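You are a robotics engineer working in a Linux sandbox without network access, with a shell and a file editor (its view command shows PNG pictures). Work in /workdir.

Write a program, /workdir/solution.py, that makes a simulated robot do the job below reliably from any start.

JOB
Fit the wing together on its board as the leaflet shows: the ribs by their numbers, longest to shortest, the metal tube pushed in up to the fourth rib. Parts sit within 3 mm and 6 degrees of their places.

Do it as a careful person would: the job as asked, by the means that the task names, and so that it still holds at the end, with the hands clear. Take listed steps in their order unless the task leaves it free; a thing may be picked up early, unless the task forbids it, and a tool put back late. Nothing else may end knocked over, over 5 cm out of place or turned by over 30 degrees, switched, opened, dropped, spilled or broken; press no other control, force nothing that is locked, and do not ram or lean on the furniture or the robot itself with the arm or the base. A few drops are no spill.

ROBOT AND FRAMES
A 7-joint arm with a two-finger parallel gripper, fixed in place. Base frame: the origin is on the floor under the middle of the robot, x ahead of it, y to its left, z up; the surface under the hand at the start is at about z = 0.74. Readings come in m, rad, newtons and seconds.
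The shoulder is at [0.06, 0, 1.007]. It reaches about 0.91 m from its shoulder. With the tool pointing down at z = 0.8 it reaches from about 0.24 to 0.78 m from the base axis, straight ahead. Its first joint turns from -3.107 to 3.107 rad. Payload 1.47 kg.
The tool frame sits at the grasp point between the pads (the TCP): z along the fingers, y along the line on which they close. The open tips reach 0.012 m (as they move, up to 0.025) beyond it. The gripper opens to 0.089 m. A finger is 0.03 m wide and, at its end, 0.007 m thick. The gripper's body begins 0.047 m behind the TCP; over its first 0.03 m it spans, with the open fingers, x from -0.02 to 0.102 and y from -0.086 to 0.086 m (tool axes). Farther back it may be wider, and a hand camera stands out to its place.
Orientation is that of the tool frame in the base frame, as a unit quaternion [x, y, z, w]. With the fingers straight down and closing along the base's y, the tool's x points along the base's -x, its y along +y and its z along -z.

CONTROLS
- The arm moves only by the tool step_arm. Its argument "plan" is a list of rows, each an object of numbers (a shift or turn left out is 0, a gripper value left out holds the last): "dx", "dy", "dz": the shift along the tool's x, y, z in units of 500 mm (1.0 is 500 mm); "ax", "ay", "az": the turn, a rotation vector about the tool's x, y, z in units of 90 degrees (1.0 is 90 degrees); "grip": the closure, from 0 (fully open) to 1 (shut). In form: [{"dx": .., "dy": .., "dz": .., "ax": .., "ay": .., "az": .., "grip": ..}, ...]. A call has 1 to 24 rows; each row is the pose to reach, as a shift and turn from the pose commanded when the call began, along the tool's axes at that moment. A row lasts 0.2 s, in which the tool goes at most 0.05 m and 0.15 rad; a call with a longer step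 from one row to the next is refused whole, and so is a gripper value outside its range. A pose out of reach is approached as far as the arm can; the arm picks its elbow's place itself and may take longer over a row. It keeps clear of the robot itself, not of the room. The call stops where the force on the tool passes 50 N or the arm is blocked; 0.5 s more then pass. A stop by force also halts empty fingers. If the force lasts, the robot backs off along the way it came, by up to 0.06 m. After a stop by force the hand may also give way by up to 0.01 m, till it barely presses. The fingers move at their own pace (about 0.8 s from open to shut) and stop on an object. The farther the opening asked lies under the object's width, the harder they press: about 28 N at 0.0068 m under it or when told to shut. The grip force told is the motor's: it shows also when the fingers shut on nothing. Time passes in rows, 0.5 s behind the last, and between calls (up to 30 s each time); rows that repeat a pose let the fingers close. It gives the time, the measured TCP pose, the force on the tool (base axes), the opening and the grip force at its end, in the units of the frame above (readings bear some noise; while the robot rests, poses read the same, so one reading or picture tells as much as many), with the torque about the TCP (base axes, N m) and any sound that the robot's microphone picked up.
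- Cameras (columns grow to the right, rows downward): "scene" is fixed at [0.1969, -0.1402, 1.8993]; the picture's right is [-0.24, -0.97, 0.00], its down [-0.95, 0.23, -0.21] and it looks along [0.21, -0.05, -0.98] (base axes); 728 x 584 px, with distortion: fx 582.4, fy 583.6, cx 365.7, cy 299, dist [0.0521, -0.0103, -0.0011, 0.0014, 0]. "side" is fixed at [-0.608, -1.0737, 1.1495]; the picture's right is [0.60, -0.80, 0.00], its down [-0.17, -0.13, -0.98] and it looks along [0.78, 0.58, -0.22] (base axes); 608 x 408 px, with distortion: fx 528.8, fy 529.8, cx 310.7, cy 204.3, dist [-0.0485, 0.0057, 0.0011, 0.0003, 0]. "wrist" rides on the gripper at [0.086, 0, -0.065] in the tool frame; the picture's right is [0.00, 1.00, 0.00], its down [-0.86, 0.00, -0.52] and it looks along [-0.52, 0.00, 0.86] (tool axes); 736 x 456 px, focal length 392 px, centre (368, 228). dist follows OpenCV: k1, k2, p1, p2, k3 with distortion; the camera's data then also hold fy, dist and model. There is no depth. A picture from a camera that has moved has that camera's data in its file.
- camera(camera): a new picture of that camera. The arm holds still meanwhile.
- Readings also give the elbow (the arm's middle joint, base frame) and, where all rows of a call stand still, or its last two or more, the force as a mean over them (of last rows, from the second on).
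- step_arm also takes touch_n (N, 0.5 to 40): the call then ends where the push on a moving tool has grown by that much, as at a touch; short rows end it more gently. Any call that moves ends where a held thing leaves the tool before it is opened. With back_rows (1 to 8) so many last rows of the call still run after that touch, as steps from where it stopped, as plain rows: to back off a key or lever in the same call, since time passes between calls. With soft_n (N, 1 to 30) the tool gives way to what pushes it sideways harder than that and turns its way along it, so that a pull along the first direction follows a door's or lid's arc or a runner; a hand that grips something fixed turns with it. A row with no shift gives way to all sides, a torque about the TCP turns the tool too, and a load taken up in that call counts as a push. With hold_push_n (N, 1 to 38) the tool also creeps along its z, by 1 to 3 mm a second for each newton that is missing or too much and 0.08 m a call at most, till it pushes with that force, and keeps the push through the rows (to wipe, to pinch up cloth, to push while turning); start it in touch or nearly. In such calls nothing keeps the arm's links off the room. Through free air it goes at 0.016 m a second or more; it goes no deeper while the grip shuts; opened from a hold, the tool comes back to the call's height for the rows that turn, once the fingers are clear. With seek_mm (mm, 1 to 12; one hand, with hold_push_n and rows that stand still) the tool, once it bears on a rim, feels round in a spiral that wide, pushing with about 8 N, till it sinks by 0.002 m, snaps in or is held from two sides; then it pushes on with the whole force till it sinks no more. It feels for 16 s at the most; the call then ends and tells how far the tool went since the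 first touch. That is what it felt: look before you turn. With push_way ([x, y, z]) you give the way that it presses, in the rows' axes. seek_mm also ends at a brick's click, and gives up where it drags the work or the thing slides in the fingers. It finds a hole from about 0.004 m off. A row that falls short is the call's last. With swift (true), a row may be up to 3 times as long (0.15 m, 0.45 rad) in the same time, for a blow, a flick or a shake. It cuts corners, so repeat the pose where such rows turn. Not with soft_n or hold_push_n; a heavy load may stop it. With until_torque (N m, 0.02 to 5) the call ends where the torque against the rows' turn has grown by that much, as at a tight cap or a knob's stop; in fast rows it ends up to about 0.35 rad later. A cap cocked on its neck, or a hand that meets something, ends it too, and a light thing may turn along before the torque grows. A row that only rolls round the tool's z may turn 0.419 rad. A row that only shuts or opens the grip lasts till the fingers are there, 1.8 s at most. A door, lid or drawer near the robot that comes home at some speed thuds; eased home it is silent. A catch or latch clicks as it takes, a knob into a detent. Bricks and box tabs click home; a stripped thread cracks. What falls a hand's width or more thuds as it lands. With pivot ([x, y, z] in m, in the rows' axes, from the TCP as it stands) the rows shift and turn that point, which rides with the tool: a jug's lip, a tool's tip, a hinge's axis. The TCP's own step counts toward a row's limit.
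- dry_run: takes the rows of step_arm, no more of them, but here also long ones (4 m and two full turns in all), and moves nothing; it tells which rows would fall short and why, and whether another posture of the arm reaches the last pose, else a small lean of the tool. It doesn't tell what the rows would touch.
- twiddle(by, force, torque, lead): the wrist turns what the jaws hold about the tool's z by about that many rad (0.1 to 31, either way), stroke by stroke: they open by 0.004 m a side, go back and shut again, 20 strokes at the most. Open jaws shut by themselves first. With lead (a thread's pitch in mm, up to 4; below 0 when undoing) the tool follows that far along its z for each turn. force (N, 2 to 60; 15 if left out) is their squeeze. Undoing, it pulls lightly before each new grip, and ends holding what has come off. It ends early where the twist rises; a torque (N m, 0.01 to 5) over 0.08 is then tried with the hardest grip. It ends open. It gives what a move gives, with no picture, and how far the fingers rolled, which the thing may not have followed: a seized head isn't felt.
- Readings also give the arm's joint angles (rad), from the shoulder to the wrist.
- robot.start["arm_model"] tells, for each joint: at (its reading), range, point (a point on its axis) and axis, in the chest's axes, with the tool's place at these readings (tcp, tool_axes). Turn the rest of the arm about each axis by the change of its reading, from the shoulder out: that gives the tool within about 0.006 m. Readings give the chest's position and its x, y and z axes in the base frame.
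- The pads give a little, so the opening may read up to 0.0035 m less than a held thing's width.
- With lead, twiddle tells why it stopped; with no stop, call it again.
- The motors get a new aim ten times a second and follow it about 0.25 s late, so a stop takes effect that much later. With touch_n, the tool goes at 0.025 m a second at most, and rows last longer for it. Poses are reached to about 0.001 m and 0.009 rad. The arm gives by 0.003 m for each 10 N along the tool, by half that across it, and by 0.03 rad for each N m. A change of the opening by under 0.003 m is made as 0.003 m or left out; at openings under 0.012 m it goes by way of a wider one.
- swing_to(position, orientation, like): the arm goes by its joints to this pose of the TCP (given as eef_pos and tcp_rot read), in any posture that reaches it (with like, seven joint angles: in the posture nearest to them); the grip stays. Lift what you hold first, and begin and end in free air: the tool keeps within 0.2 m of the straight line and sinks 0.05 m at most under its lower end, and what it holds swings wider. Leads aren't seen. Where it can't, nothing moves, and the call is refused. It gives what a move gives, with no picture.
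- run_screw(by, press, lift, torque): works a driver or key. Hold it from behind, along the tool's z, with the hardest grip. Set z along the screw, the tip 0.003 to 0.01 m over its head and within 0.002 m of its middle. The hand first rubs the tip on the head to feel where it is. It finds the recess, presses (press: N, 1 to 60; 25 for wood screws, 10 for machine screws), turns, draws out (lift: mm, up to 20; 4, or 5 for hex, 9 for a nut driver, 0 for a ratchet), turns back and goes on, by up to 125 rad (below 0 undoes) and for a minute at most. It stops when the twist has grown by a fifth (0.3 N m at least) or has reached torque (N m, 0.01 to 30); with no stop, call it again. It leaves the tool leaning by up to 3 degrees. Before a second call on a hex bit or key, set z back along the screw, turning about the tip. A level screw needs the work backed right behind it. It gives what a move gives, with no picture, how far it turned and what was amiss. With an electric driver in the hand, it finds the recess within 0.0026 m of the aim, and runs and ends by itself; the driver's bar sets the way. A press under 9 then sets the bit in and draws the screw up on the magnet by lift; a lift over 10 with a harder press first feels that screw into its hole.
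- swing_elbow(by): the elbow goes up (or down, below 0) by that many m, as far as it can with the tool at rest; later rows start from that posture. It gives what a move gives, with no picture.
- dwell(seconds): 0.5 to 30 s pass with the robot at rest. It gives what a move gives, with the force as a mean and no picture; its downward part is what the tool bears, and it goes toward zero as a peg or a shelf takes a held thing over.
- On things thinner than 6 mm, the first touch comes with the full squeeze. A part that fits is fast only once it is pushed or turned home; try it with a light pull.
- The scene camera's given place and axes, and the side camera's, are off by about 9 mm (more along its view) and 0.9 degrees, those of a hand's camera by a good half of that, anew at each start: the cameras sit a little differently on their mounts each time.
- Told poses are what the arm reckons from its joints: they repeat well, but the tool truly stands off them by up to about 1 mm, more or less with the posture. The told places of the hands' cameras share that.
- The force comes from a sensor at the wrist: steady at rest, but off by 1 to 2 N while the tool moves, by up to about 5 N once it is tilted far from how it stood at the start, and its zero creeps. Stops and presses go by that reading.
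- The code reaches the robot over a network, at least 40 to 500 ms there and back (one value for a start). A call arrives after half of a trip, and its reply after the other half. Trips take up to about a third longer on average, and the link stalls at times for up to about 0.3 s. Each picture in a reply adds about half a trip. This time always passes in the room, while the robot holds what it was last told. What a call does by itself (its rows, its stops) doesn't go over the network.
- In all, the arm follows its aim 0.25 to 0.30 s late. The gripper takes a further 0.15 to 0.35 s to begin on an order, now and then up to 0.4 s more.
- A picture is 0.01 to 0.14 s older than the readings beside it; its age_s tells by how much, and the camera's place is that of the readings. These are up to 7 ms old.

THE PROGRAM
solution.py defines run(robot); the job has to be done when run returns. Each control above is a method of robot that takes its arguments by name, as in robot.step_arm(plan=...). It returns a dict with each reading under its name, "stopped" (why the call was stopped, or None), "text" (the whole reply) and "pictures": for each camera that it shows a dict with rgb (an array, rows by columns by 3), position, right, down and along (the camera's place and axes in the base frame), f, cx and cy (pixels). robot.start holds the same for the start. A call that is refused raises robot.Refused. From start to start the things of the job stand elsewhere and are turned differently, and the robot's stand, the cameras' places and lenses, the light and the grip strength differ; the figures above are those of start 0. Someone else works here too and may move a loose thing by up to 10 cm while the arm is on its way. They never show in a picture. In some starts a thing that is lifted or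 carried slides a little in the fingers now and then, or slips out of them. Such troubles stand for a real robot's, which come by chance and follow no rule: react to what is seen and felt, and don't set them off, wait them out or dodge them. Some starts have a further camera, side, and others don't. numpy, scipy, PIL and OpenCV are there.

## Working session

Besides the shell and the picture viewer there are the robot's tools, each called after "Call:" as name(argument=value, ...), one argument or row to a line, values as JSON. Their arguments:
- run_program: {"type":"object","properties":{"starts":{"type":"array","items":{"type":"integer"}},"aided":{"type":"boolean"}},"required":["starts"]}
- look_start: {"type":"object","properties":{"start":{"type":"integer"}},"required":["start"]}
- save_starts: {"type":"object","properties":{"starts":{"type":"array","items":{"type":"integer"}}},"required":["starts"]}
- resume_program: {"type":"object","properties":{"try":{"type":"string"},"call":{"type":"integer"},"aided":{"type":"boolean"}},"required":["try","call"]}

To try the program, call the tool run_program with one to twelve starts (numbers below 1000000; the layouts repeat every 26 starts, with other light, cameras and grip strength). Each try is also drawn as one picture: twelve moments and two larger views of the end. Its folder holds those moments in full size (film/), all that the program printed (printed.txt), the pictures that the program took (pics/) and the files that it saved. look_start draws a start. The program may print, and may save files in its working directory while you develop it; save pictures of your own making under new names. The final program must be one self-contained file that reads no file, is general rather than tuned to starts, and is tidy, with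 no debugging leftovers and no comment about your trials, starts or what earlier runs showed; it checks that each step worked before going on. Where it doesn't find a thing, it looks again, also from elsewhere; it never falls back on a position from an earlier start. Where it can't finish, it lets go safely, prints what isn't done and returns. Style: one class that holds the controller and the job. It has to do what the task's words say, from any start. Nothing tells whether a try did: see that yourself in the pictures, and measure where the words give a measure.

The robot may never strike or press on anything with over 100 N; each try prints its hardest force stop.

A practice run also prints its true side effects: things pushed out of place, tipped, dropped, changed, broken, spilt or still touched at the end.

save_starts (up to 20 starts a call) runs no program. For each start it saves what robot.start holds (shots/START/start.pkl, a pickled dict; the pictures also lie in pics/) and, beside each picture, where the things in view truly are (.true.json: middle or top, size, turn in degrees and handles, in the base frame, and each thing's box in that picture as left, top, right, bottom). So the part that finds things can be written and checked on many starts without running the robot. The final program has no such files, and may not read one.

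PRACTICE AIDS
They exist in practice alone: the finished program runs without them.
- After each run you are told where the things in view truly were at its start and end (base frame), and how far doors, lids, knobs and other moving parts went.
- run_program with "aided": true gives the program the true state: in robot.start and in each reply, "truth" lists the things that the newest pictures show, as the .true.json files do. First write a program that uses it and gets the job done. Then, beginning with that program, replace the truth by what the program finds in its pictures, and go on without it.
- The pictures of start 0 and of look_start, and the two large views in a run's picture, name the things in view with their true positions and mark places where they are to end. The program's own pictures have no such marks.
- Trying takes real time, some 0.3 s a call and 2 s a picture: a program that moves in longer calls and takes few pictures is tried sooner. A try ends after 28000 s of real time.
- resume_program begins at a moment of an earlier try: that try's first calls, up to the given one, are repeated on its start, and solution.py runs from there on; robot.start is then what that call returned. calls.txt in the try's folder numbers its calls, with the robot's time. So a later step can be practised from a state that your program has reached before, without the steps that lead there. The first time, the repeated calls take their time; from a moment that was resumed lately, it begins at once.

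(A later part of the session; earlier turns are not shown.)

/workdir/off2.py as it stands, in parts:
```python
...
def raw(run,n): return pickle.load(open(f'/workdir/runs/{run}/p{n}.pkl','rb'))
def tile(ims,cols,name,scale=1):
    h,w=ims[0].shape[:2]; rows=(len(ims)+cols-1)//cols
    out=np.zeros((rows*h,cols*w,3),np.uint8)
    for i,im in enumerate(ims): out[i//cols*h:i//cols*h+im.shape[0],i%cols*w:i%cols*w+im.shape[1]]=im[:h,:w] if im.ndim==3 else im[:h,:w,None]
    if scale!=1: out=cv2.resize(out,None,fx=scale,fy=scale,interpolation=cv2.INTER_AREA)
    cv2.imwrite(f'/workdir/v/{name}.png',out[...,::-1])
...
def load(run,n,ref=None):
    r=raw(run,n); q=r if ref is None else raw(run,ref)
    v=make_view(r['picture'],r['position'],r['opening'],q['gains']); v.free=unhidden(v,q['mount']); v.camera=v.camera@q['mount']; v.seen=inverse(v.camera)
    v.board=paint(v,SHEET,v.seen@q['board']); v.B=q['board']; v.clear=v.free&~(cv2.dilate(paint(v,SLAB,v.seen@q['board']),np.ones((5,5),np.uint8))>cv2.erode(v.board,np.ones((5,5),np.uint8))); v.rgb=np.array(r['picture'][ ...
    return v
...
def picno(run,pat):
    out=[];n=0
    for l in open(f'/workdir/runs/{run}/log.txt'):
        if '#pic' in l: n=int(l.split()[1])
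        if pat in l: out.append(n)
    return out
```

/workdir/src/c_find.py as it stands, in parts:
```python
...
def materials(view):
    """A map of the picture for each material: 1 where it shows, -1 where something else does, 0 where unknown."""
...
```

Call:
run_program(
  starts=[1,2,3,4,5,6,7,8,9,10,12,13],
)

```text
start 1: the program ran to its end; ended at 711 s after 477 calls; force stops 0; side effects: none; picture: runs/012_start1/film.png
truly, at the start (base frame, m): main spar middle [0.515, -0.296, 0.759], turned 1.0 degrees; rear spar middle [0.526, -0.335, 0.758], turned -5.0 degrees; leading edge middle [0.519, -0.397, 0.759], turned -5.0 degrees; trailing edge middle [0.516, -0.437, 0.756], turned -5.0 degrees; carbon spar middle [0.522, -0.365, 0.756], turned -5.0 degrees; joiner tube middle [0.512, -0.478, 0.756], turned -5.0 degrees; plywood rib middle [0.505, 0.432, 0.757], turned -97.0 degrees; plywood rib middle [0.496, 0.355, 0.757], turned -97.0 degrees; plywood rib middle [0.511, 0.484, 0.756], turned -97.0 degrees; plywood rib middle [0.489, 0.303, 0.756], turned -97.0 degrees; plywood rib middle [0.502, 0.407, 0.756], turned -97.0 degrees; plywood rib middle [0.508, 0.458, 0.755], turned -97.0 degrees; plywood rib middle [0.492, 0.329, 0.755], turned -97.0 degrees; plywood rib middle [0.499, 0.381, 0.754], turned -97.0 degrees; wing tip block middle [0.336, 0.447, 0.748], turned -15.0 degrees; strip rest middle [0.52, -0.389, 0.748], turned -95.0 degrees
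truly, at the end (base frame, m): main spar middle [0.465, 0.003, 0.767], turned -90.0 degrees; rear spar middle [0.397, 0.003, 0.766], turned -87.0 degrees; leading edge middle [0.508, 0.005, 0.767], turned -92.0 degrees; trailing edge middle [0.354, 0.005, 0.764], turned -84.0 degrees; carbon spar middle [0.485, 0.004, 0.777], turned -90.0 degrees; joiner tube middle [0.437, 0.113, 0.772], turned -90.0 degrees; plywood rib middle [0.429, 0.158, 0.773], turned -90.0 degrees; plywood rib middle [0.431, 0.114, 0.773], turned -90.0 degrees; plywood rib middle [0.432, 0.07, 0.772], turned -90.0 degrees; plywood rib middle [0.433, 0.026, 0.772], turned -90.0 degrees; plywood rib middle [0.435, -0.018, 0.772], turned -90.0 degrees; plywood rib middle [0.436, -0.062, 0.771], turned -90.0 degrees; plywood rib middle [0.437, -0.106, 0.771], turned -90.0 degrees; plywood rib middle [0.439, -0.15, 0.77], turned -90.0 degrees; wing tip block middle [0.439, -0.167, 0.768], turned -90.0 degrees; rib rack middle [0.5, 0.393, 0.745], turned -97.0 degrees
trailing edge: it does not sit in its place
The wing is assembled.

start 2: the program ran to its end; ended at 471 s after 284 calls; force stops 0; side effects: none; picture: runs/012_start2/film.png
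truly, at the start (base frame, m): main spar middle [0.63, 0.248, 0.759], turned 46.0 degrees; rear spar middle [0.653, 0.225, 0.758], turned 46.0 degrees; leading edge middle [0.701, 0.008, 0.747], turned -136.0 degrees; trailing edge middle [0.726, 0.153, 0.756], turned 46.0 degrees; carbon spar middle [0.675, 0.203, 0.756], turned 46.0 degrees; joiner tube middle [0.756, 0.125, 0.756], turned 46.0 degrees; plywood rib middle [0.058, 0.679, 0.757], turned -27.0 degrees; plywood rib middle [0.127, 0.643, 0.757], turned -27.0 degrees; plywood rib middle [0.011, 0.702, 0.756], turned -27.0 degrees; plywood rib middle [0.174, 0.62, 0.756], turned -27.0 degrees; plywood rib middle [0.081, 0.667, 0.756], turned -27.0 degrees; plywood rib middle [0.035, 0.69, 0.755], turned -27.0 degrees; plywood rib middle [0.15, 0.632, 0.755], turned -27.0 degrees; plywood rib middle [0.104, 0.655, 0.754], turned -27.0 degrees; wing tip block middle [0.039, 0.52, 0.748], turned -117.0 degrees; rib rack middle [0.093, 0.661, 0.745], turned -27.0 degrees
truly, at the end (base frame, m): main spar middle [0.397, 0.403, 0.767], turned -45.0 degrees; rear spar middle [0.349, 0.355, 0.766], turned -42.0 degrees; leading edge middle [0.426, 0.434, 0.767], turned -47.0 degrees; trailing edge middle [0.726, 0.153, 0.756], turned 46.0 degrees; carbon spar middle [0.675, 0.203, 0.756], turned 46.0 degrees; joiner tube middle [0.756, 0.125, 0.756], turned 46.0 degrees; plywood rib middle [0.058, 0.679, 0.757], turned -27.0 degrees; plywood rib middle [0.127, 0.643, 0.757], turned -27.0 degrees; plywood rib middle [0.011, 0.702, 0.756], turned -27.0 degrees; plywood rib middle [0.174, 0.62, 0.756], turned -27.0 degrees; plywood rib middle [0.081, 0.667, 0.756], turned -27.0 degrees; plywood rib middle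 [0.035, 0.69, 0.755], turned -27.0 degrees; plywood rib middle [0.15, 0.632, 0.755], turned -27.0 degrees; plywood rib middle [0.104, 0.655, 0.754], turned -27.0 degrees; wing tip block middle [0.039, 0.52, 0.748], turned -117.0 degrees; rib rack middle [0.093, 0.661, 0.745], turned -27.0 degrees
trailing edge: it is nowhere to be seen
trailing edge: it is nowhere to be seen
trailing edge: it is nowhere to be seen
Stopped: dev limit.
Not done: trailing edge, rib 1, rib 2, rib 3, rib 4, rib 5, rib 6, rib 7, rib 8, carbon spar, tip block, tube

start 3: the program ran to its end; ended at 689 s after 483 calls; force stops 0; side effects: none; picture: runs/012_start3/film.png
truly, at the start (base frame, m): main spar middle [0.596, 0.234, 0.759], turned 50.0 degrees; rear spar middle [0.774, -0.032, 0.746], turned -148.0 degrees; leading edge middle [0.669, 0.172, 0.759], turned 50.0 degrees; trailing edge middle [0.7, 0.147, 0.756], turned 50.0 degrees; carbon spar middle [0.644, 0.193, 0.756], turned 50.0 degrees; joiner tube middle [0.731, 0.121, 0.756], turned 50.0 degrees; plywood rib middle [0.152, 0.721, 0.757], turned -68.0 degrees; plywood rib middle [0.181, 0.649, 0.757], turned -68.0 degrees; plywood rib middle [0.133, 0.77, 0.756], turned -68.0 degrees; plywood rib middle [0.2, 0.601, 0.756], turned -68.0 degrees; plywood rib middle [0.162, 0.697, 0.756], turned -68.0 degrees; plywood rib middle [0.143, 0.745, 0.755], turned -68.0 degrees; plywood rib middle [0.191, 0.625, 0.755], turned -68.0 degrees; plywood rib middle [0.171, 0.673, 0.754], turned -68.0 degrees; wing tip block middle [0.09, 0.497, 0.748], turned 163.0 degrees; building board middle [0.371, 0.371, 0.753], turned -45.0 degrees
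truly, at the end (base frame, m): main spar middle [0.396, 0.402, 0.767], turned -45.0 degrees; rear spar middle [0.349, 0.354, 0.766], turned -42.0 degrees; leading edge middle [0.426, 0.434, 0.767], turned -47.0 degrees; trailing edge middle [0.318, 0.325, 0.764], turned -39.0 degrees; carbon spar middle [0.644, 0.193, 0.756], turned 50.0 degrees; joiner tube middle [0.731, 0.121, 0.756], turned 50.0 degrees; plywood rib middle [0.262, 0.487, 0.773], turned -45.0 degrees; plywood rib middle [0.294, 0.457, 0.773], turned -45.0 degrees; plywood rib middle [0.326, 0.426, 0.772], turned -45.0 degrees; plywood rib middle [0.358, 0.397, 0.772], turned -45.0 degrees; plywood rib middle [0.39, 0.366, 0.772], turned -45.0 degrees; plywood rib middle [0.422, 0.336, 0.771], turned -45.0 degrees; plywood rib middle [0.454, 0.306, 0.771], turned -45.0 degrees; plywood rib middle [0.486, 0.276, 0.77], turned -45.0 degrees; wing tip block middle [0.09, 0.497, 0.748], turned 163.0 degrees; rib rack middle [0.165, 0.686, 0.745], turned -69.0 degrees
carbon spar: it is nowhere to be seen
carbon spar: it is nowhere to be seen
carbon spar: it is nowhere to be seen
Stopped: dev limit.
Not done: carbon spar, tip block, tube

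start 4: the program ran to its end; ended at 692 s after 449 calls; force stops 0; side effects: none; picture: runs/012_start4/film.png
truly, at the start (base frame, m): main spar middle [0.661, 0.213, 0.759], turned 48.0 degrees; rear spar middle [0.685, 0.192, 0.758], turned 48.0 degrees; leading edge middle [0.731, 0.149, 0.759], turned 48.0 degrees; trailing edge middle [0.761, 0.123, 0.756], turned 48.0 degrees; carbon spar middle [0.707, 0.17, 0.756], turned 48.0 degrees; joiner tube middle [0.792, 0.096, 0.756], turned 48.0 degrees; plywood rib middle [0.17, 0.645, 0.757], turned -28.0 degrees; plywood rib middle [0.239, 0.608, 0.757], turned -28.0 degrees; plywood rib middle [0.124, 0.67, 0.756], turned -28.0 degrees; plywood rib middle [0.285, 0.584, 0.756], turned -28.0 degrees; plywood rib middle [0.193, 0.633, 0.756], turned -28.0 degrees; plywood rib middle [0.147, 0.658, 0.755], turned -28.0 degrees; plywood rib middle [0.262, 0.596, 0.755], turned -28.0 degrees; plywood rib middle [0.216, 0.621, 0.754], turned -28.0 degrees; wing tip block middle [0.02, 0.763, 0.748], turned 153.0 degrees; rib rack middle [0.205, 0.627, 0.745], turned -28.0 degrees
truly, at the end (base frame, m): main spar middle [0.433, 0.366, 0.767], turned -45.0 degrees; rear spar middle [0.385, 0.319, 0.766], turned -42.0 degrees; leading edge middle [0.462, 0.398, 0.767], turned -47.0 degrees; trailing edge middle [0.353, 0.289, 0.764], turned -39.0 degrees; carbon spar middle [0.446, 0.381, 0.777], turned -45.0 degrees; joiner tube middle [0.336, 0.425, 0.772], turned -45.0 degrees; plywood rib middle [0.298, 0.451, 0.773], turned -45.0 degrees; plywood rib middle [0.33, 0.421, 0.773], turned -45.0 degrees; plywood rib middle [0.362, 0.391, 0.772], turned -45.0 degrees; plywood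 rib middle [0.394, 0.36, 0.772], turned -45.0 degrees; plywood rib middle [0.426, 0.33, 0.772], turned -45.0 degrees; plywood rib middle [0.458, 0.3, 0.771], turned -45.0 degrees; plywood rib middle [0.49, 0.27, 0.771], turned -45.0 degrees; plywood rib middle [0.522, 0.24, 0.77], turned -45.0 degrees; wing tip block middle [0.535, 0.228, 0.768], turned -44.0 degrees; rib rack middle [0.204, 0.627, 0.745], turned -28.0 degrees
The wing is assembled.

start 5: the program ran to its end; ended at 229 s after 145 calls; force stops 0; side effects: none; picture: runs/012_start5/film.png
truly, at the start (base frame, m): main spar middle [0.686, 0.154, 0.759], turned 48.0 degrees; rear spar middle [0.759, 0.173, 0.758], turned 48.0 degrees; leading edge middle [0.756, 0.09, 0.759], turned 48.0 degrees; trailing edge middle [0.786, 0.063, 0.756], turned 48.0 degrees; carbon spar middle [0.732, 0.111, 0.756], turned 48.0 degrees; joiner tube middle [0.816, 0.036, 0.756], turned 48.0 degrees; plywood rib middle [0.224, 0.66, 0.757], turned -63.0 degrees; plywood rib middle [0.259, 0.59, 0.757], turned -63.0 degrees; plywood rib middle [0.2, 0.707, 0.756], turned -63.0 degrees; plywood rib middle [0.282, 0.544, 0.756], turned -63.0 degrees; plywood rib middle [0.235, 0.637, 0.756], turned -63.0 degrees; plywood rib middle [0.212, 0.683, 0.755], turned -63.0 degrees; plywood rib middle [0.27, 0.567, 0.755], turned -63.0 degrees; plywood rib middle [0.247, 0.614, 0.754], turned -63.0 degrees; wing tip block middle [0.199, 0.39, 0.748], turned -136.0 degrees; rib rack middle [0.241, 0.625, 0.745], turned -63.0 degrees
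truly, at the end (base frame, m): main spar middle [0.668, 0.176, 0.742], turned 45.0 degrees; rear spar middle [0.761, 0.172, 0.758], turned 48.0 degrees; leading edge middle [0.758, 0.089, 0.759], turned 48.0 degrees; trailing edge middle [0.788, 0.063, 0.756], turned 48.0 degrees; carbon spar middle [0.734, 0.111, 0.756], turned 48.0 degrees; joiner tube middle [0.818, 0.035, 0.756], turned 48.0 degrees; plywood rib middle [0.224, 0.66, 0.757], turned -63.0 degrees; plywood rib middle [0.259, 0.59, 0.757], turned -63.0 degrees; plywood rib middle [0.2, 0.707, 0.756], turned -63.0 degrees; plywood rib middle [0.282, 0.544, 0.756], turned -63.0 degrees; plywood rib middle [0.235, 0.637, 0.756], turned -63.0 degrees; plywood rib middle [0.212, 0.683, 0.755], turned -63.0 degrees; plywood rib middle [0.27, 0.567, 0.755], turned -63.0 degrees; plywood rib middle [0.247, 0.614, 0.754], turned -63.0 degrees; wing tip block middle [0.199, 0.39, 0.748], turned -136.0 degrees; rib rack middle [0.241, 0.625, 0.745], turned -63.0 degrees
main spar: it slipped out of the fingers
main spar: the fingers did not get round it
main spar: it is nowhere to be seen
Stopped: dev limit.
Not done: main spar, rear spar, leading edge, trailing edge, rib 1, rib 2, rib 3, rib 4, rib 5, rib 6, rib 7, rib 8, carbon spar, tip block, tube

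start 6: the program ran to its end; ended at 692 s after 474 calls; force stops 0; side effects: none; picture: runs/012_start6/film.png
truly, at the start (base frame, m): main spar middle [0.5, -0.25, 0.759], turned -2.0 degrees; rear spar middle [0.499, -0.282, 0.758], turned -2.0 degrees; leading edge middle [0.496, -0.345, 0.759], turned -2.0 degrees; trailing edge middle [0.494, -0.385, 0.756], turned -2.0 degrees; carbon spar middle [0.497, -0.313, 0.756], turned -2.0 degrees; joiner tube middle [0.493, -0.426, 0.756], turned -2.0 degrees; plywood rib middle [0.445, 0.392, 0.757], turned -111.0 degrees; plywood rib middle [0.417, 0.319, 0.757], turned -111.0 degrees; plywood rib middle [0.463, 0.441, 0.756], turned -111.0 degrees; plywood rib middle [0.398, 0.271, 0.756], turned -111.0 degrees; plywood rib middle [0.435, 0.368, 0.756], turned -111.0 degrees; plywood rib middle [0.454, 0.416, 0.755], turned -111.0 degrees; plywood rib middle [0.408, 0.295, 0.755], turned -111.0 degrees; plywood rib middle [0.426, 0.344, 0.754], turned -111.0 degrees; wing tip block middle [0.488, 0.568, 0.748], turned 84.0 degrees; strip rest middle [0.496, -0.337, 0.748], turned -92.0 degrees
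truly, at the end (base frame, m): main spar middle [0.465, 0.003, 0.767], turned -90.0 degrees; rear spar middle [0.397, 0.003, 0.766], turned -87.0 degrees; leading edge middle [0.508, 0.005, 0.767], turned -92.0 degrees; trailing edge middle [0.354, 0.005, 0.764], turned -84.0 degrees; carbon spar middle [0.485, 0.005, 0.777], turned -90.0 degrees; joiner tube middle [0.438, 0.113, 0.772], turned -90.0 degrees; plywood rib middle [0.43, 0.158, 0.773], turned -90.0 degrees; plywood rib middle [0.431, 0.114, 0.773], turned -90.0 degrees; plywood rib middle [0.432, 0.07, 0.772], turned -90.0 degrees; plywood rib middle [0.433, 0.026, 0.772], turned -90.0 degrees; plywood rib middle [0.435, -0.018, 0.772], turned -90.0 degrees; plywood rib middle [0.436, -0.062, 0.771], turned -90.0 degrees; plywood rib middle [0.438, -0.106, 0.771], turned -90.0 degrees; plywood rib middle [0.439, -0.15, 0.77], turned -90.0 degrees; wing tip block middle [0.439, -0.168, 0.768], turned -89.0 degrees; rib rack middle [0.431, 0.355, 0.745], turned -111.0 degrees
main spar: it slipped out of the fingers
The wing is assembled.

start 7: the program ran to its end; ended at 325 s after 222 calls; force stops 0; side effects: none; picture: runs/012_start7/film.png
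truly, at the start (base frame, m): main spar middle [0.641, 0.242, 0.747], turned 43.0 degrees; rear spar middle [0.597, 0.113, 0.758], turned 47.0 degrees; leading edge middle [0.643, 0.07, 0.759], turned 47.0 degrees; trailing edge middle [0.672, 0.043, 0.756], turned 47.0 degrees; carbon spar middle [0.619, 0.092, 0.756], turned 47.0 degrees; joiner tube middle [0.702, 0.015, 0.756], turned 47.0 degrees; plywood rib middle [0.106, 0.657, 0.757], turned -39.0 degrees; plywood rib middle [0.167, 0.608, 0.757], turned -39.0 degrees; plywood rib middle [0.066, 0.69, 0.756], turned -39.0 degrees; plywood rib middle [0.207, 0.575, 0.756], turned -39.0 degrees; plywood rib middle [0.126, 0.64, 0.756], turned -39.0 degrees; plywood rib middle [0.086, 0.673, 0.755], turned -39.0 degrees; plywood rib middle [0.187, 0.591, 0.755], turned -39.0 degrees; plywood rib middle [0.146, 0.624, 0.754], turned -39.0 degrees; wing tip block middle [-0.073, 0.636, 0.748], turned 42.0 degrees; building board middle [0.336, 0.336, 0.753], turned -45.0 degrees
truly, at the end (base frame, m): main spar middle [0.361, 0.367, 0.767], turned -45.0 degrees; rear spar middle [0.314, 0.319, 0.766], turned -42.0 degrees; leading edge middle [0.391, 0.398, 0.767], turned -47.0 degrees; trailing edge middle [0.673, 0.042, 0.756], turned 47.0 degrees; carbon spar middle [0.62, 0.091, 0.756], turned 47.0 degrees; joiner tube middle [0.703, 0.015, 0.756], turned 47.0 degrees; plywood rib middle [0.106, 0.657, 0.757], turned -39.0 degrees; plywood rib middle [0.167, 0.608, 0.757], turned -39.0 degrees; plywood rib middle [0.066, 0.69, 0.756], turned -39.0 degrees; plywood rib middle [0.207, 0.575, 0.756], turned -39.0 degrees; plywood rib middle [0.126, 0.64, 0.756], turned -39.0 degrees; plywood rib middle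 [0.086, 0.673, 0.755], turned -39.0 degrees; plywood rib middle [0.187, 0.591, 0.755], turned -39.0 degrees; plywood rib middle [0.146, 0.624, 0.754], turned -39.0 degrees; wing tip block middle [-0.073, 0.636, 0.748], turned 42.0 degrees; rib rack middle [0.136, 0.632, 0.745], turned -39.0 degrees
main spar: the fingers did not get round it
trailing edge: it is nowhere to be seen
trailing edge: it is nowhere to be seen
Stopped: dev limit.
Not done: trailing edge, rib 1, rib 2, rib 3, rib 4, rib 5, rib 6, rib 7, rib 8, carbon spar, tip block, tube

start 8: the program ran to its end; ended at 416 s after 304 calls; force stops 0; side effects: none; picture: runs/012_start8/film.png
truly, at the start (base frame, m): main spar middle [0.604, 0.241, 0.755], turned -132.0 degrees; rear spar middle [0.725, -0.025, 0.746], turned 50.0 degrees; leading edge middle [0.658, 0.128, 0.759], turned 44.0 degrees; trailing edge middle [0.686, 0.1, 0.756], turned 44.0 degrees; carbon spar middle [0.636, 0.151, 0.756], turned 44.0 degrees; joiner tube middle [0.715, 0.071, 0.756], turned 44.0 degrees; plywood rib middle [0.108, 0.712, 0.757], turned -70.0 degrees; plywood rib middle [0.135, 0.639, 0.757], turned -70.0 degrees; plywood rib middle [0.09, 0.761, 0.756], turned -70.0 degrees; plywood rib middle [0.153, 0.59, 0.756], turned -70.0 degrees; plywood rib middle [0.117, 0.688, 0.756], turned -70.0 degrees; plywood rib middle [0.099, 0.737, 0.755], turned -70.0 degrees; plywood rib middle [0.144, 0.615, 0.755], turned -70.0 degrees; plywood rib middle [0.126, 0.663, 0.754], turned -70.0 degrees; wing tip block middle [0.014, 0.537, 0.748], turned -169.0 degrees; rib rack middle [0.121, 0.676, 0.745], turned -70.0 degrees
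truly, at the end (base frame, m): main spar middle [0.361, 0.367, 0.767], turned -45.0 degrees; rear spar middle [0.314, 0.319, 0.766], turned -42.0 degrees; leading edge middle [0.391, 0.398, 0.767], turned -47.0 degrees; trailing edge middle [0.282, 0.29, 0.764], turned -39.0 degrees; carbon spar middle [0.633, 0.155, 0.756], turned 45.0 degrees; joiner tube middle [0.712, 0.075, 0.756], turned 45.0 degrees; plywood rib middle [0.227, 0.452, 0.773], turned -45.0 degrees; plywood rib middle [0.258, 0.421, 0.773], turned -45.0 degrees; plywood rib middle [0.291, 0.391, 0.772], turned -45.0 degrees; plywood rib middle [0.153, 0.591, 0.756], turned -70.0 degrees; plywood rib middle [0.117, 0.688, 0.756], turned -70.0 degrees; plywood rib middle [0.099, 0.737, 0.755], turned -70.0 degrees; plywood rib middle [0.144, 0.615, 0.755], turned -70.0 degrees; plywood rib middle [0.126, 0.664, 0.754], turned -70.0 degrees; wing tip block middle [0.014, 0.537, 0.748], turned -169.0 degrees; building board middle [0.336, 0.336, 0.753], turned -45.0 degrees
trailing edge: it does not sit in its place
trailing edge: it does not sit in its place
rib 3: it does not sit in its place
Stopped: dev limit.
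Not done: rib 3, rib 4, rib 5, rib 6, rib 7, rib 8, carbon spar, tip block, tube

start 9: the program ran to its end; ended at 706 s after 446 calls; force stops 0; side effects: none; picture: runs/012_start9/film.png
truly, at the start (base frame, m): main spar middle [0.545, 0.237, 0.759], turned 46.0 degrees; rear spar middle [0.568, 0.214, 0.758], turned 46.0 degrees; leading edge middle [0.612, 0.17, 0.759], turned 46.0 degrees; trailing edge middle [0.641, 0.142, 0.756], turned 46.0 degrees; carbon spar middle [0.589, 0.192, 0.756], turned 46.0 degrees; joiner tube middle [0.67, 0.114, 0.756], turned 46.0 degrees; plywood rib middle [0.06, 0.722, 0.757], turned -55.0 degrees; plywood rib middle [0.105, 0.658, 0.757], turned -55.0 degrees; plywood rib middle [0.03, 0.765, 0.756], turned -55.0 degrees; plywood rib middle [0.135, 0.616, 0.756], turned -55.0 degrees; plywood rib middle [0.075, 0.701, 0.756], turned -55.0 degrees; plywood rib middle [0.045, 0.743, 0.755], turned -55.0 degrees; plywood rib middle [0.12, 0.637, 0.755], turned -55.0 degrees; plywood rib middle [0.09, 0.68, 0.754], turned -55.0 degrees; wing tip block middle [0.038, 0.538, 0.748], turned -123.0 degrees; strip rest middle [0.607, 0.175, 0.748], turned -44.0 degrees
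truly, at the end (base frame, m): main spar middle [0.361, 0.438, 0.767], turned -45.0 degrees; rear spar middle [0.314, 0.39, 0.766], turned -42.0 degrees; leading edge middle [0.391, 0.468, 0.767], turned -47.0 degrees; trailing edge middle [0.283, 0.36, 0.764], turned -39.0 degrees; carbon spar middle [0.375, 0.452, 0.777], turned -45.0 degrees; joiner tube middle [0.67, 0.114, 0.756], turned 46.0 degrees; plywood rib middle [0.226, 0.522, 0.773], turned -45.0 degrees; plywood rib middle [0.258, 0.492, 0.773], turned -45.0 degrees; plywood rib middle [0.29, 0.462, 0.772], turned -45.0 degrees; plywood rib middle [0.323, 0.432, 0.772], turned -45.0 degrees; plywood rib middle [0.355, 0.402, 0.772], turned -45.0 degrees; plywood rib middle [0.387, 0.371, 0.771], turned -45.0 degrees; plywood rib middle [0.419, 0.341, 0.771], turned -45.0 degrees; plywood rib middle [0.451, 0.311, 0.77], turned -45.0 degrees; wing tip block middle [0.529, 0.242, 0.753], turned -58.0 degrees; building board middle [0.336, 0.407, 0.753], turned -45.0 degrees
trailing edge: it does not sit in its place
trailing edge: it does not sit in its place
tip block: the board is not where it was
Stopped: dev limit.
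Not done: tip block, tube

start 10: the program ran to its end; ended at 322 s after 239 calls; force stops 0; side effects: none; picture: runs/012_start10/film.png
truly, at the start (base frame, m): main spar middle [0.437, -0.406, 0.759], turned 0.0 degrees; rear spar middle [0.437, -0.438, 0.758], turned 0.0 degrees; leading edge middle [0.49, -0.66, 0.747], turned 167.0 degrees; trailing edge middle [0.436, -0.541, 0.756], turned 0.0 degrees; carbon spar middle [0.436, -0.469, 0.756], turned 0.0 degrees; joiner tube middle [0.435, -0.582, 0.756], turned 0.0 degrees; plywood rib middle [0.409, 0.288, 0.757], turned -87.0 degrees; plywood rib middle [0.413, 0.21, 0.757], turned -87.0 degrees; plywood rib middle [0.406, 0.34, 0.756], turned -87.0 degrees; plywood rib middle [0.416, 0.158, 0.756], turned -87.0 degrees; plywood rib middle [0.41, 0.262, 0.756], turned -87.0 degrees; plywood rib middle [0.407, 0.314, 0.755], turned -87.0 degrees; plywood rib middle [0.414, 0.184, 0.755], turned -87.0 degrees; plywood rib middle [0.411, 0.236, 0.754], turned -87.0 degrees; wing tip block middle [0.541, 0.339, 0.748], turned -13.0 degrees; building board middle [0.425, -0.15, 0.753], turned -90.0 degrees
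truly, at the end (base frame, m): main spar middle [0.465, -0.146, 0.767], turned -90.0 degrees; rear spar middle [0.398, -0.146, 0.766], turned -87.0 degrees; leading edge middle [0.506, -0.202, 0.771], turned -92.0 degrees; trailing edge middle [0.436, -0.541, 0.756], turned 0.0 degrees; carbon spar middle [0.436, -0.469, 0.756], turned 0.0 degrees; joiner tube middle [0.435, -0.582, 0.756], turned 0.0 degrees; plywood rib middle [0.409, 0.288, 0.757], turned -87.0 degrees; plywood rib middle [0.413, 0.21, 0.757], turned -87.0 degrees; plywood rib middle [0.406, 0.34, 0.756], turned -87.0 degrees; plywood rib middle [0.416, 0.158, 0.756], turned -87.0 degrees; plywood rib middle [0.41, 0.262, 0.756], turned -87.0 degrees; plywood rib middle [0.407, 0.314, 0.755], turned -87.0 degrees; plywood rib middle [0.414, 0.184, 0.755], turned -87.0 degrees; plywood rib middle [0.411, 0.236, 0.754], turned -87.0 degrees; wing tip block middle [0.541, 0.339, 0.748], turned -13.0 degrees; leaflet middle [0.686, -0.142, 0.873], turned -95.0 degrees
leading edge: it does not sit in its place
leading edge: it does not sit in its place
leading edge: it does not sit in its place
Stopped: dev limit.
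Not done: leading edge, trailing edge, rib 1, rib 2, rib 3, rib 4, rib 5, rib 6, rib 7, rib 8, carbon spar, tip block, tube

start 12: the program ran to its end; ended at 318 s after 207 calls; force stops 0; side effects: none; picture: runs/012_start12/film.png
truly, at the start (base frame, m): main spar middle [0.484, -0.355, 0.759], turned -1.0 degrees; rear spar middle [0.484, -0.387, 0.758], turned -1.0 degrees; leading edge middle [0.429, -0.636, 0.747], turned -22.0 degrees; trailing edge middle [0.482, -0.49, 0.756], turned -1.0 degrees; carbon spar middle [0.483, -0.418, 0.756], turned -1.0 degrees; joiner tube middle [0.481, -0.531, 0.756], turned -1.0 degrees; plywood rib middle [0.488, 0.317, 0.757], turned -60.0 degrees; plywood rib middle [0.527, 0.249, 0.757], turned -60.0 degrees; plywood rib middle [0.462, 0.362, 0.756], turned -60.0 degrees; plywood rib middle [0.552, 0.204, 0.756], turned -60.0 degrees; plywood rib middle [0.501, 0.294, 0.756], turned -60.0 degrees; plywood rib middle [0.475, 0.34, 0.755], turned -60.0 degrees; plywood rib middle [0.539, 0.227, 0.755], turned -60.0 degrees; plywood rib middle [0.514, 0.272, 0.754], turned -60.0 degrees; wing tip block middle [0.347, 0.197, 0.748], turned -144.0 degrees; building board middle [0.425, -0.1, 0.753], turned -90.0 degrees
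truly, at the end (base frame, m): main spar middle [0.465, -0.096, 0.767], turned -90.0 degrees; rear spar middle [0.398, -0.096, 0.766], turned -87.0 degrees; leading edge middle [0.508, -0.095, 0.767], turned -92.0 degrees; trailing edge middle [0.354, -0.095, 0.764], turned -84.0 degrees; carbon spar middle [0.483, -0.418, 0.756], turned -1.0 degrees; joiner tube middle [0.481, -0.531, 0.756], turned -1.0 degrees; plywood rib middle [0.488, 0.317, 0.757], turned -60.0 degrees; plywood rib middle [0.527, 0.249, 0.757], turned -60.0 degrees; plywood rib middle [0.462, 0.362, 0.756], turned -60.0 degrees; plywood rib middle [0.552, 0.204, 0.756], turned -60.0 degrees; plywood rib middle [0.501, 0.294, 0.756], turned -60.0 degrees; plywood rib middle [0.475, 0.34, 0.755], turned -60.0 degrees; plywood rib middle [0.539, 0.227, 0.755], turned -60.0 degrees; plywood rib middle [0.514, 0.272, 0.754], turned -60.0 degrees; wing tip block middle [0.347, 0.197, 0.748], turned -144.0 degrees; building board middle [0.425, -0.1, 0.753], turned -90.0 degrees
trailing edge: it does not sit in its place
trailing edge: it does not sit in its place
trailing edge: it does not sit in its place
Stopped: dev limit.
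Not done: trailing edge, rib 1, rib 2, rib 3, rib 4, rib 5, rib 6, rib 7, rib 8, carbon spar, tip block, tube

start 13: the program ran to its end; ended at 662 s after 451 calls; force stops 0; side effects: none; picture: runs/012_start13/film.png
truly, at the start (base frame, m): main spar middle [0.727, 0.171, 0.759], turned 34.0 degrees; rear spar middle [0.744, 0.144, 0.758], turned 34.0 degrees; leading edge middle [0.778, 0.091, 0.759], turned 34.0 degrees; trailing edge middle [0.8, 0.058, 0.756], turned 34.0 degrees; carbon spar middle [0.761, 0.118, 0.756], turned 34.0 degrees; joiner tube middle [0.823, 0.024, 0.756], turned 34.0 degrees; plywood rib middle [0.253, 0.657, 0.757], turned -37.0 degrees; plywood rib middle [0.315, 0.611, 0.757], turned -37.0 degrees; plywood rib middle [0.211, 0.688, 0.756], turned -37.0 degrees; plywood rib middle [0.357, 0.58, 0.756], turned -37.0 degrees; plywood rib middle [0.274, 0.642, 0.756], turned -37.0 degrees; plywood rib middle [0.232, 0.673, 0.755], turned -37.0 degrees; plywood rib middle [0.336, 0.595, 0.755], turned -37.0 degrees; plywood rib middle [0.295, 0.626, 0.754], turned -37.0 degrees; wing tip block middle [0.159, 0.555, 0.748], turned 37.0 degrees; building board middle [0.442, 0.301, 0.753], turned -45.0 degrees
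truly, at the end (base frame, m): main spar middle [0.468, 0.331, 0.767], turned -45.0 degrees; rear spar middle [0.42, 0.284, 0.766], turned -42.0 degrees; leading edge middle [0.497, 0.362, 0.767], turned -47.0 degrees; trailing edge middle [0.389, 0.254, 0.764], turned -39.0 degrees; carbon spar middle [0.482, 0.345, 0.777], turned -45.0 degrees; joiner tube middle [0.371, 0.389, 0.772], turned -45.0 degrees; plywood rib middle [0.333, 0.416, 0.773], turned -45.0 degrees; plywood rib middle [0.365, 0.386, 0.773], turned -45.0 degrees; plywood rib middle [0.397, 0.355, 0.772], turned -45.0 degrees; plywood rib middle [0.43, 0.325, 0.772], turned -45.0 degrees; plywood rib middle [0.461, 0.295, 0.772], turned -45.0 degrees; plywood rib middle [0.494, 0.265, 0.771], turned -45.0 degrees; plywood rib middle [0.526, 0.235, 0.771], turned -45.0 degrees; plywood rib middle [0.558, 0.205, 0.77], turned -45.0 degrees; wing tip block middle [0.57, 0.193, 0.768], turned -45.0 degrees; rib rack middle [0.283, 0.634, 0.745], turned -37.0 degrees
The wing is assembled.
```

```bash
cd /workdir; cat > lg.py <<'E'
import sys,re
# lg.py run t0 t1 [v]
run,t0,t1=sys.argv[1],float(sys.argv[2]),float(sys.argv[3]); verbose=len(sys.argv)>4; t=0; pic=0
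for l in open(f'/workdir/runs/{run}/log.txt'):
    m=re.match(r'\[(\d+)\]|   ~([\d.]+)',l)
    if m: t=float(m.group(1) or m.group(2))
    if '#pic' in l: pic=l.split()[1]
    if t0<=t<=t1:
        l=re.sub(r' +',' ',l.rstrip()).replace('[ ','[').replace('array','').replace("stopped in row",'STOP').replace('the force on the tool changed by as much as was asked; the commanded pose now lies on the row','touch').replace("{'touch_n': ",'{')
        if l.startswith(' #'): continue
        if l.startswith(' ~'):
            if verbose: print(re.sub(r' M\[[^\]]*\]','',l)[:200])
        else: print(l[:170],f'p{pic}')
E
python lg.py 012_start5 50 110 v; echo; python lg.py 012_start6 60 135 | head -20; grep -h -i "left\|leav" runs/012_start6/log.txt | cut -c1-400
```

```text
 ~52.9 at [757.9 45. 1069.9] h4 e[0.9 0.3 -0.3 -0.8 -1.9 6. ] F[0.1, 0.7, 0.2] o88.7 g0.1
 ~54.3 at [757.9 45. 1069.9] h4 e[-0.1 -0.2 -0.4 -3.1 -0.1 -0.9] F[-0.4, 0.1, 0.1] o88.7 g0.1 swing
 ~55.2 at [757.9 45. 1069.9] h4 e[-0.2 0. -0.1 -3.1 -2.1 -0.9] F[-0.6, 0.2, 0.0] o88.7 g0.1
[56] guesses [(1.77, ([683., 152.])), (0.68, ([758., 172.]))] p8
 ~60.0 at [703.2 132.9 892.5] h-42 e[-0.3 -0. 0.4 1.1 3.2 -0.2] F[0.0, -0.1, -0.5] o88.7 g0.2
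 ~61.0 at [703.2 132.9 892.5] h-42 e[-0.4 -0. 0.2 2.3 0.5 -2.8] F[0.0, 0.3, -0.3] o88.7 g0.0 swing
 ~61.9 at [703.2 132.9 892.5] h-42 e[0. 0.3 0.2 4.2 -0.2 -2.8] F[-0.1, 0.4, -0.4] o88.7 g0.0
[63] measured main spar [685.8 153. 751.9] ypr[48.1 -0.1 -1.2] 0.84 True p9
[63] grip 0.0 [0. 0. 28.6] ypr[0. 0. 180.] [685.7 153.1 780.4] ypr[48.1 0. 180. ] p9
 ~66.8 at [683.5 150.6 865. ] h48 e[0.1 -0.2 0.2 -1.8 -0.8 -4.8] F[-0.2, -0.2, -0.4] o13.6 g0.0
 ~68.0 at [683.5 150.6 865. ] h48 e[0.1 -0.1 0.1 2.6 -1. -0.4] F[-0.4, 0.1, -0.4] o13.6 g0.1 swing
 ~69.7 at [683.5 150.6 837.9] h48 e[0.7 0.3 -0.6 0.8 -1.8 -0.4] F[-0.3, 0.5, 0.2] o13.6 g0.1
[71] hover [0. 0.1 -0. -0. 0. 0. ] 157 0.49 p10
 ~72.2 at [685.7 153.2 808.4] h48 e[0.5 0.4 -0.5 2.6 -1. -0.3] F[0.2, 0.0, -0.6] o13.6 g0.0
 ~74.3 at [685.7 153.2 780.4] h48 e[0.3 0. -0.4 0.8 -1.8 -0.3] F[-0.3, 0.1, -0.1] o13.6 g0.0 {5}
 ~76.5 at [685.7 153.2 780.4] h48 e[0.3 0. -0.6 0.8 -1.8 -0.3] F[-0.2, 0.0, -0.2] o4.1 g25.8
 ~78.0 at [685.7 153.2 810.4] h48 e[0.1 -0.2 -0.3 0.8 -1.8 -0.3] F[0.2, 0.1, -0.5] o4.1 g24.9
 ~80.0 at [502.4 367.7 813.2] h-45 e[191. 14.6 -51.3 3.7 2. -1105.1] F[0.0, 0.4, -0.1] o0.0 g22.9 heard: thud | STOP 6: the held thing left the tool; the commanded pose is now the measured one
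[80] TROUBLE main spar it slipped out of the fingers p10
 ~81.3 at [627.2 222.3 864.1] h18 e[0.2 -0.3 0.1 0. 0. 0. ] F[0.0, 0.4, -0.1] o11.9 g0.0
 ~82.8 at [627.2 222.3 909.1] h18 e[-0.1 -0.3 -0.2 0. 0. -0. ] F[-0.3, 0.1, -0.5] o11.9 g0.1
[83] ===== main spar p10
 ~85.7 at [757.9 45. 1069.9] h4 e[-0.2 -1.1 0.3 0.3 -1.9 2.1] F[0.2, 0.3, 0.5] o88.4 g0.0
 ~87.6 at [757.9 45. 1069.9] h4 e[-0.4 -0.2 0.4 0.3 -1.9 2.1] F[0.0, 0.7, 0.5] o88.4 g0.0 swing
 ~88.5 at [757.9 45. 1069.9] h4 e[-0.4 -0.3 0.5 0.3 -1.9 2.1] F[0.0, 0.5, 0.4] o88.4 g0.0
[90] guesses [(0.69, ([762., 176.]))] p11
 ~95.7 at [726.3 207.7 886.8] h138 e[-0.3 -0.4 -0.3 -0.7 3.7 -4. ] F[0.2, 0.0, 0.2] o88.4 g0.1
 ~97.0 at [726.3 207.7 886.8] h138 e[0. -0.3 0.4 -2.1 0. -3.9] F[0.0, 0.0, -0.2] o88.4 g0.0 swing
 ~97.8 at [726.3 207.7 886.8] h138 e[-0.2 -0.3 0.1 -2.9 -1.9 -3.9] F[-0.2, -0.1, -0.2] o88.4 g0.1
[99] measured main spar [759.8 171.6 750.8] ypr[48. -0.1 -6.9] 0.87 False p12
 ~103.8 at [494.4 351.2 1069.9] h39 e[-0.4 0.1 -0.1 -4. 3.3 -1. ] F[-0.2, 0.2, 0.1] o88.4 g0.2
 ~104.9 at [494.4 351.2 1069.9] h39 e[-0.3 -0. 0.2 -0.3 2.3 -4.5] F[-0.1, 0.6, 0.0] o88.4 g0.0 swing
 ~105.8 at [494.4 351.2 1069.9] h39 e[-0.3 -0.1 0.1 -0.3 2.3 -4.5] F[-0.1, 0.4, 0.1] o88.4 g0.0
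[107] guesses [(0.86, ([757., 171.])), (1.59, ([662., 183.])), (1.43, ([760., 95.]))] p13

[63] measured main spar [499. -250.2 751.7] ypr[-2. -0.1 -0.7] 0.82 True p9
[63] grip 0.0 [0. 0. 28.6] ypr[0. 0. 180.] [499. -250.1 780.3] ypr[-2. 0. 180.] p9
[70] hover [-0. 0.1 0. -0. 0. 0.6] 155 0.51 p10
[76] TROUBLE main spar it slipped out of the fingers p10
[78] ===== main spar p10
[85] guesses [(0.79, ([500., -282.])), (1.79, ([496., -249.]))] p11
[92] measured main spar [500.3 -249.8 751.6] ypr[-1.8 -0.1 -0.7] 0.8 True p12
[92] grip 0.0 [0. 0. 28.6] ypr[0. 0. 180.] [500.3 -249.7 780.2] ypr[-1.8 0. 180. ] p12
[98] hover [-0. 0. 0. -0. 0. 0.5] 155 0.48 p13
[109] board [0.2 -0.16 -0.08 0. 0.37 -0.08] 434 p14
[109] in hand [0. 0.01 0. 0. -0. 0.05] 56 p14
[114] lowered [0. -0.2 -0. -0. 0.4 -2.5] p14
[124] board [-0.17 -0.01 -0.12 0.08 0.54 0.61] 1082 p15
[124] inspected main spar [-0. 0.1 0. 0. 1.3 1.1] 213 0.3 0.57 p15
[124] ===== rear spar p15
[130] guesses [(1.83, ([500., -281.]))] p16
```

```bash
cd /workdir && for s in 1 8 9 12 10; do echo == $s; python lg.py 012_start$s 0 999 | grep -B3 "TROUBLE" | grep -v "board \[" | grep -v TROUBLE| grep -v "^--" | head -8; done; echo; for s in 2 7 3; do echo == $s;  python lg.py 012_start$s 0 999 | grep -B12 -m1 "nowhere" | head -8; done
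```

```text
== 1
[233] lowered [0.4 0. -2.2 1.5 -1.4 -3.8] p27
[243] inspected trailing edge [2.2 -0. -0.3 0. 1.6 0.5] 120 2.3 0.71 p28
== 8
[224] lowered [-0.4 0.1 -2. -2.5 5.2 -2.1] p26
[232] inspected trailing edge [2.5 -0. -0.5 -0. -0.1 0.5] 122 2.6 0.58 p27
[257] lowered [0.6 -0.1 -1.6 -1.5 -5.6 0.8] p29
[266] inspected trailing edge [3.7 0.1 -0.6 -0. -1.4 0.7] 120 3.8 0.52 p30
[407] lowered [0. 0.3 -0.1 1.6 2.4 -1.7] p44
[414] inspected rib 3 [-1.9 -0.2 -0.4 -0. -10.5 0.3] 91 2.3 0.48 p45
== 9
[242] lowered [-0.1 -0.1 -2.3 -2.7 -4.8 -3.4] p26
[252] inspected trailing edge [2.2 -0. -0.4 0. 2.3 0.4] 123 2.3 0.62 p27
[277] lowered [-0.2 -0.3 -2.5 -0.2 -6.2 1.1] p29
[287] inspected trailing edge [-3.2 0.1 2.1 0. 16.1 0.3] 146 5.8 0.44 p30
[683] grip 0.0 [0. 0. 35.7] ypr[0. 0. 180.] [38.1 537.9 775.8] ypr[-32.7 0. 180. ] p67
[692] hover [0.2 -0.1 0.4 -0. -0. -0.6] 203 0.97 p68
== 12
[240] lowered [0.1 0.1 -0.2 0.1 -0.1 0.1] p26
[250] inspected trailing edge [2.2 0. -0.3 -0. 2.2 0.5] 126 2.3 0.83 p27
[273] lowered [-0.2 -0.3 -2.8 -2.4 -8.6 1.8] p29
[283] inspected trailing edge [-2.7 0.1 1.9 -0. 15.8 -0. ] 129 5.3 0.49 p30
[306] lowered [0.4 -0.2 -1.6 0.3 -2.9 1.2] p32
[316] inspected trailing edge [-2.1 0. -0.6 -0. 0.9 -0.5] 138 2.3 0.82 p33
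== 10
[203] lowered [0.4 -0.4 -5.4 -1.4 -3. 1.9] p21
[212] inspected leading edge [-2.2 -0. 2.8 0. -30.1 -1.2] 113 8.3 0.45 p22
[258] lowered [-0.4 -0. -3.2 -2.7 3.3 4.1] p24
[267] inspected leading edge [-0.1 -0. 2.7 0. -22.1 -0.7] 114 6.4 0.5 p25
[312] lowered [-0.3 -0. -2.7 3. 3.7 1. ] p27
[320] inspected leading edge [-1.2 -0. 2.7 0. -25.1 -1. ] 114 7.1 0.5 p28

== 2
[238] board [-0.12 0.27 0.13 0.03 0.26 0.09] 600 p27
[238] inspected leading edge [-1.2 -0.1 0. 0. -3. -0.3] 139 1.4 0.68 p27
[238] ===== trailing edge p27
[245] guesses [(1.66, ([729., 157.]))] p28
[253] measured trailing edge [726.5 152.7 752.2] ypr[45.8 0. 0. ] 0.55 True p29
[261] guesses [] p30
[268] guesses [] p31
[279] guesses [] p32
== 7
[193] in hand [0. -0.1 -0. -0. 0. 1.18] 37 p24
[198] lowered [-0.2 -0.1 -0.2 -0.6 2.9 2.1] p24
[207] board [0.33 0.27 0.11 -0.22 0.28 0.33] 582 p25
[207] inspected leading edge [-1. 0. -0. 0. -2.7 -0.3] 137 1.1 0.78 p25
[207] ===== trailing edge p25
[214] guesses [] p26
[221] guesses [] p27
[229] guesses [] p28
== 3
[475] board [-0. 0.03 -0.02 0.01 0.01 -0.42] 160 p54
[475] inspected rib 8 [0. -0. 0.8 0. -4.1 -0.2] 63 1.0 0.49 p54
[475] ===== carbon spar p54
[481] guesses [(1.55, ([643., 194.]))] p55
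[487] measured carbon spar [645.2 193. 752.7] ypr[50.3 -0. 0. ] 0.37 True p56
[494] guesses [(1.54, ([647., 191.]))] p57
[501] measured carbon spar [645.4 193. 752.7] ypr[50.3 -0. 0. ] 0.38 True p58
[508] guesses [] p59
```

```bash
cd /workdir && python lg.py 012_start9 690 720 v | tail -12; python - <<'E'
from off2 import *
ims=[]
for run,n,k in (('012_start2',29,'rib'),('012_start7',26,'edge'),('012_start3',56,'carbon'),('012_start12',27,'rib')):
    v=load(run,n); ims+=[v.rgb,((materials(v)[k]+1)*127).astype(np.uint8)]
    print(run,v.raw['gains'],v.white)
tile(ims,2,'a',0.75)
E
```

```text
 ~690.6 at [35.3 539.7 828.1] h-33 e[-0. -0.2 -0.5 -0.6 -1.9 -1.1] F[0.3, -0.6, -0.3] o40.0 g0.1
[692] hover [0.2 -0.1 0.4 -0. -0. -0.6] 203 0.97 p68
 ~693.3 at [38.2 537.8 804.2] h-33 e[0. 0.2 -0.2 -1.1 -3.8 -1.7] F[0.2, -0.1, -0.2] o40.0 g0.0
 ~695.5 at [38.2 537.8 776.2] h-33 e[0.2 -0.2 0.4 -0.6 -1.9 -1.7] F[0.3, -0.4, -0.3] o40.0 g0.1 {5}
 ~696.9 at [38.2 537.8 776.2] h-33 e[0.2 -0.2 0. -1.1 -3.8 -1.7] F[0.5, -0.7, 0.0] o30.0 g28.3
 ~698.5 at [38.2 537.8 806.2] h-33 e[0.2 0.1 -0.1 -1.1 -3.8 -1.7] F[0.1, -0.8, -0.4] o30.0 g28.2
 ~702.1 at [463.7 298.5 819.7] h45 e[0. 0. -0.2 -4.8 -0.3 -0.2] F[0.3, -0.7, -0.2] o30.0 g27.6
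[703] board [0.65 0.01 0.03 0.01 -0.03 1.47] 35 p69
[703] TROUBLE tip block the board is not where it was p69
 ~706.2 at [463.7 298.5 950. ] h45 e[-0.4 0.2 0.2 -4.8 -0.3 -0.2] F[0.2, -0.4, -0.4] o88.8 g0.0
012_start2 [0.95 1.   1.16] 246.75
012_start7 [0.91 1.   1.1 ] 232.75
012_start3 [1.05 1.   1.06] 162.75
012_start12 [1.06 1.   1.02] 241.5
```

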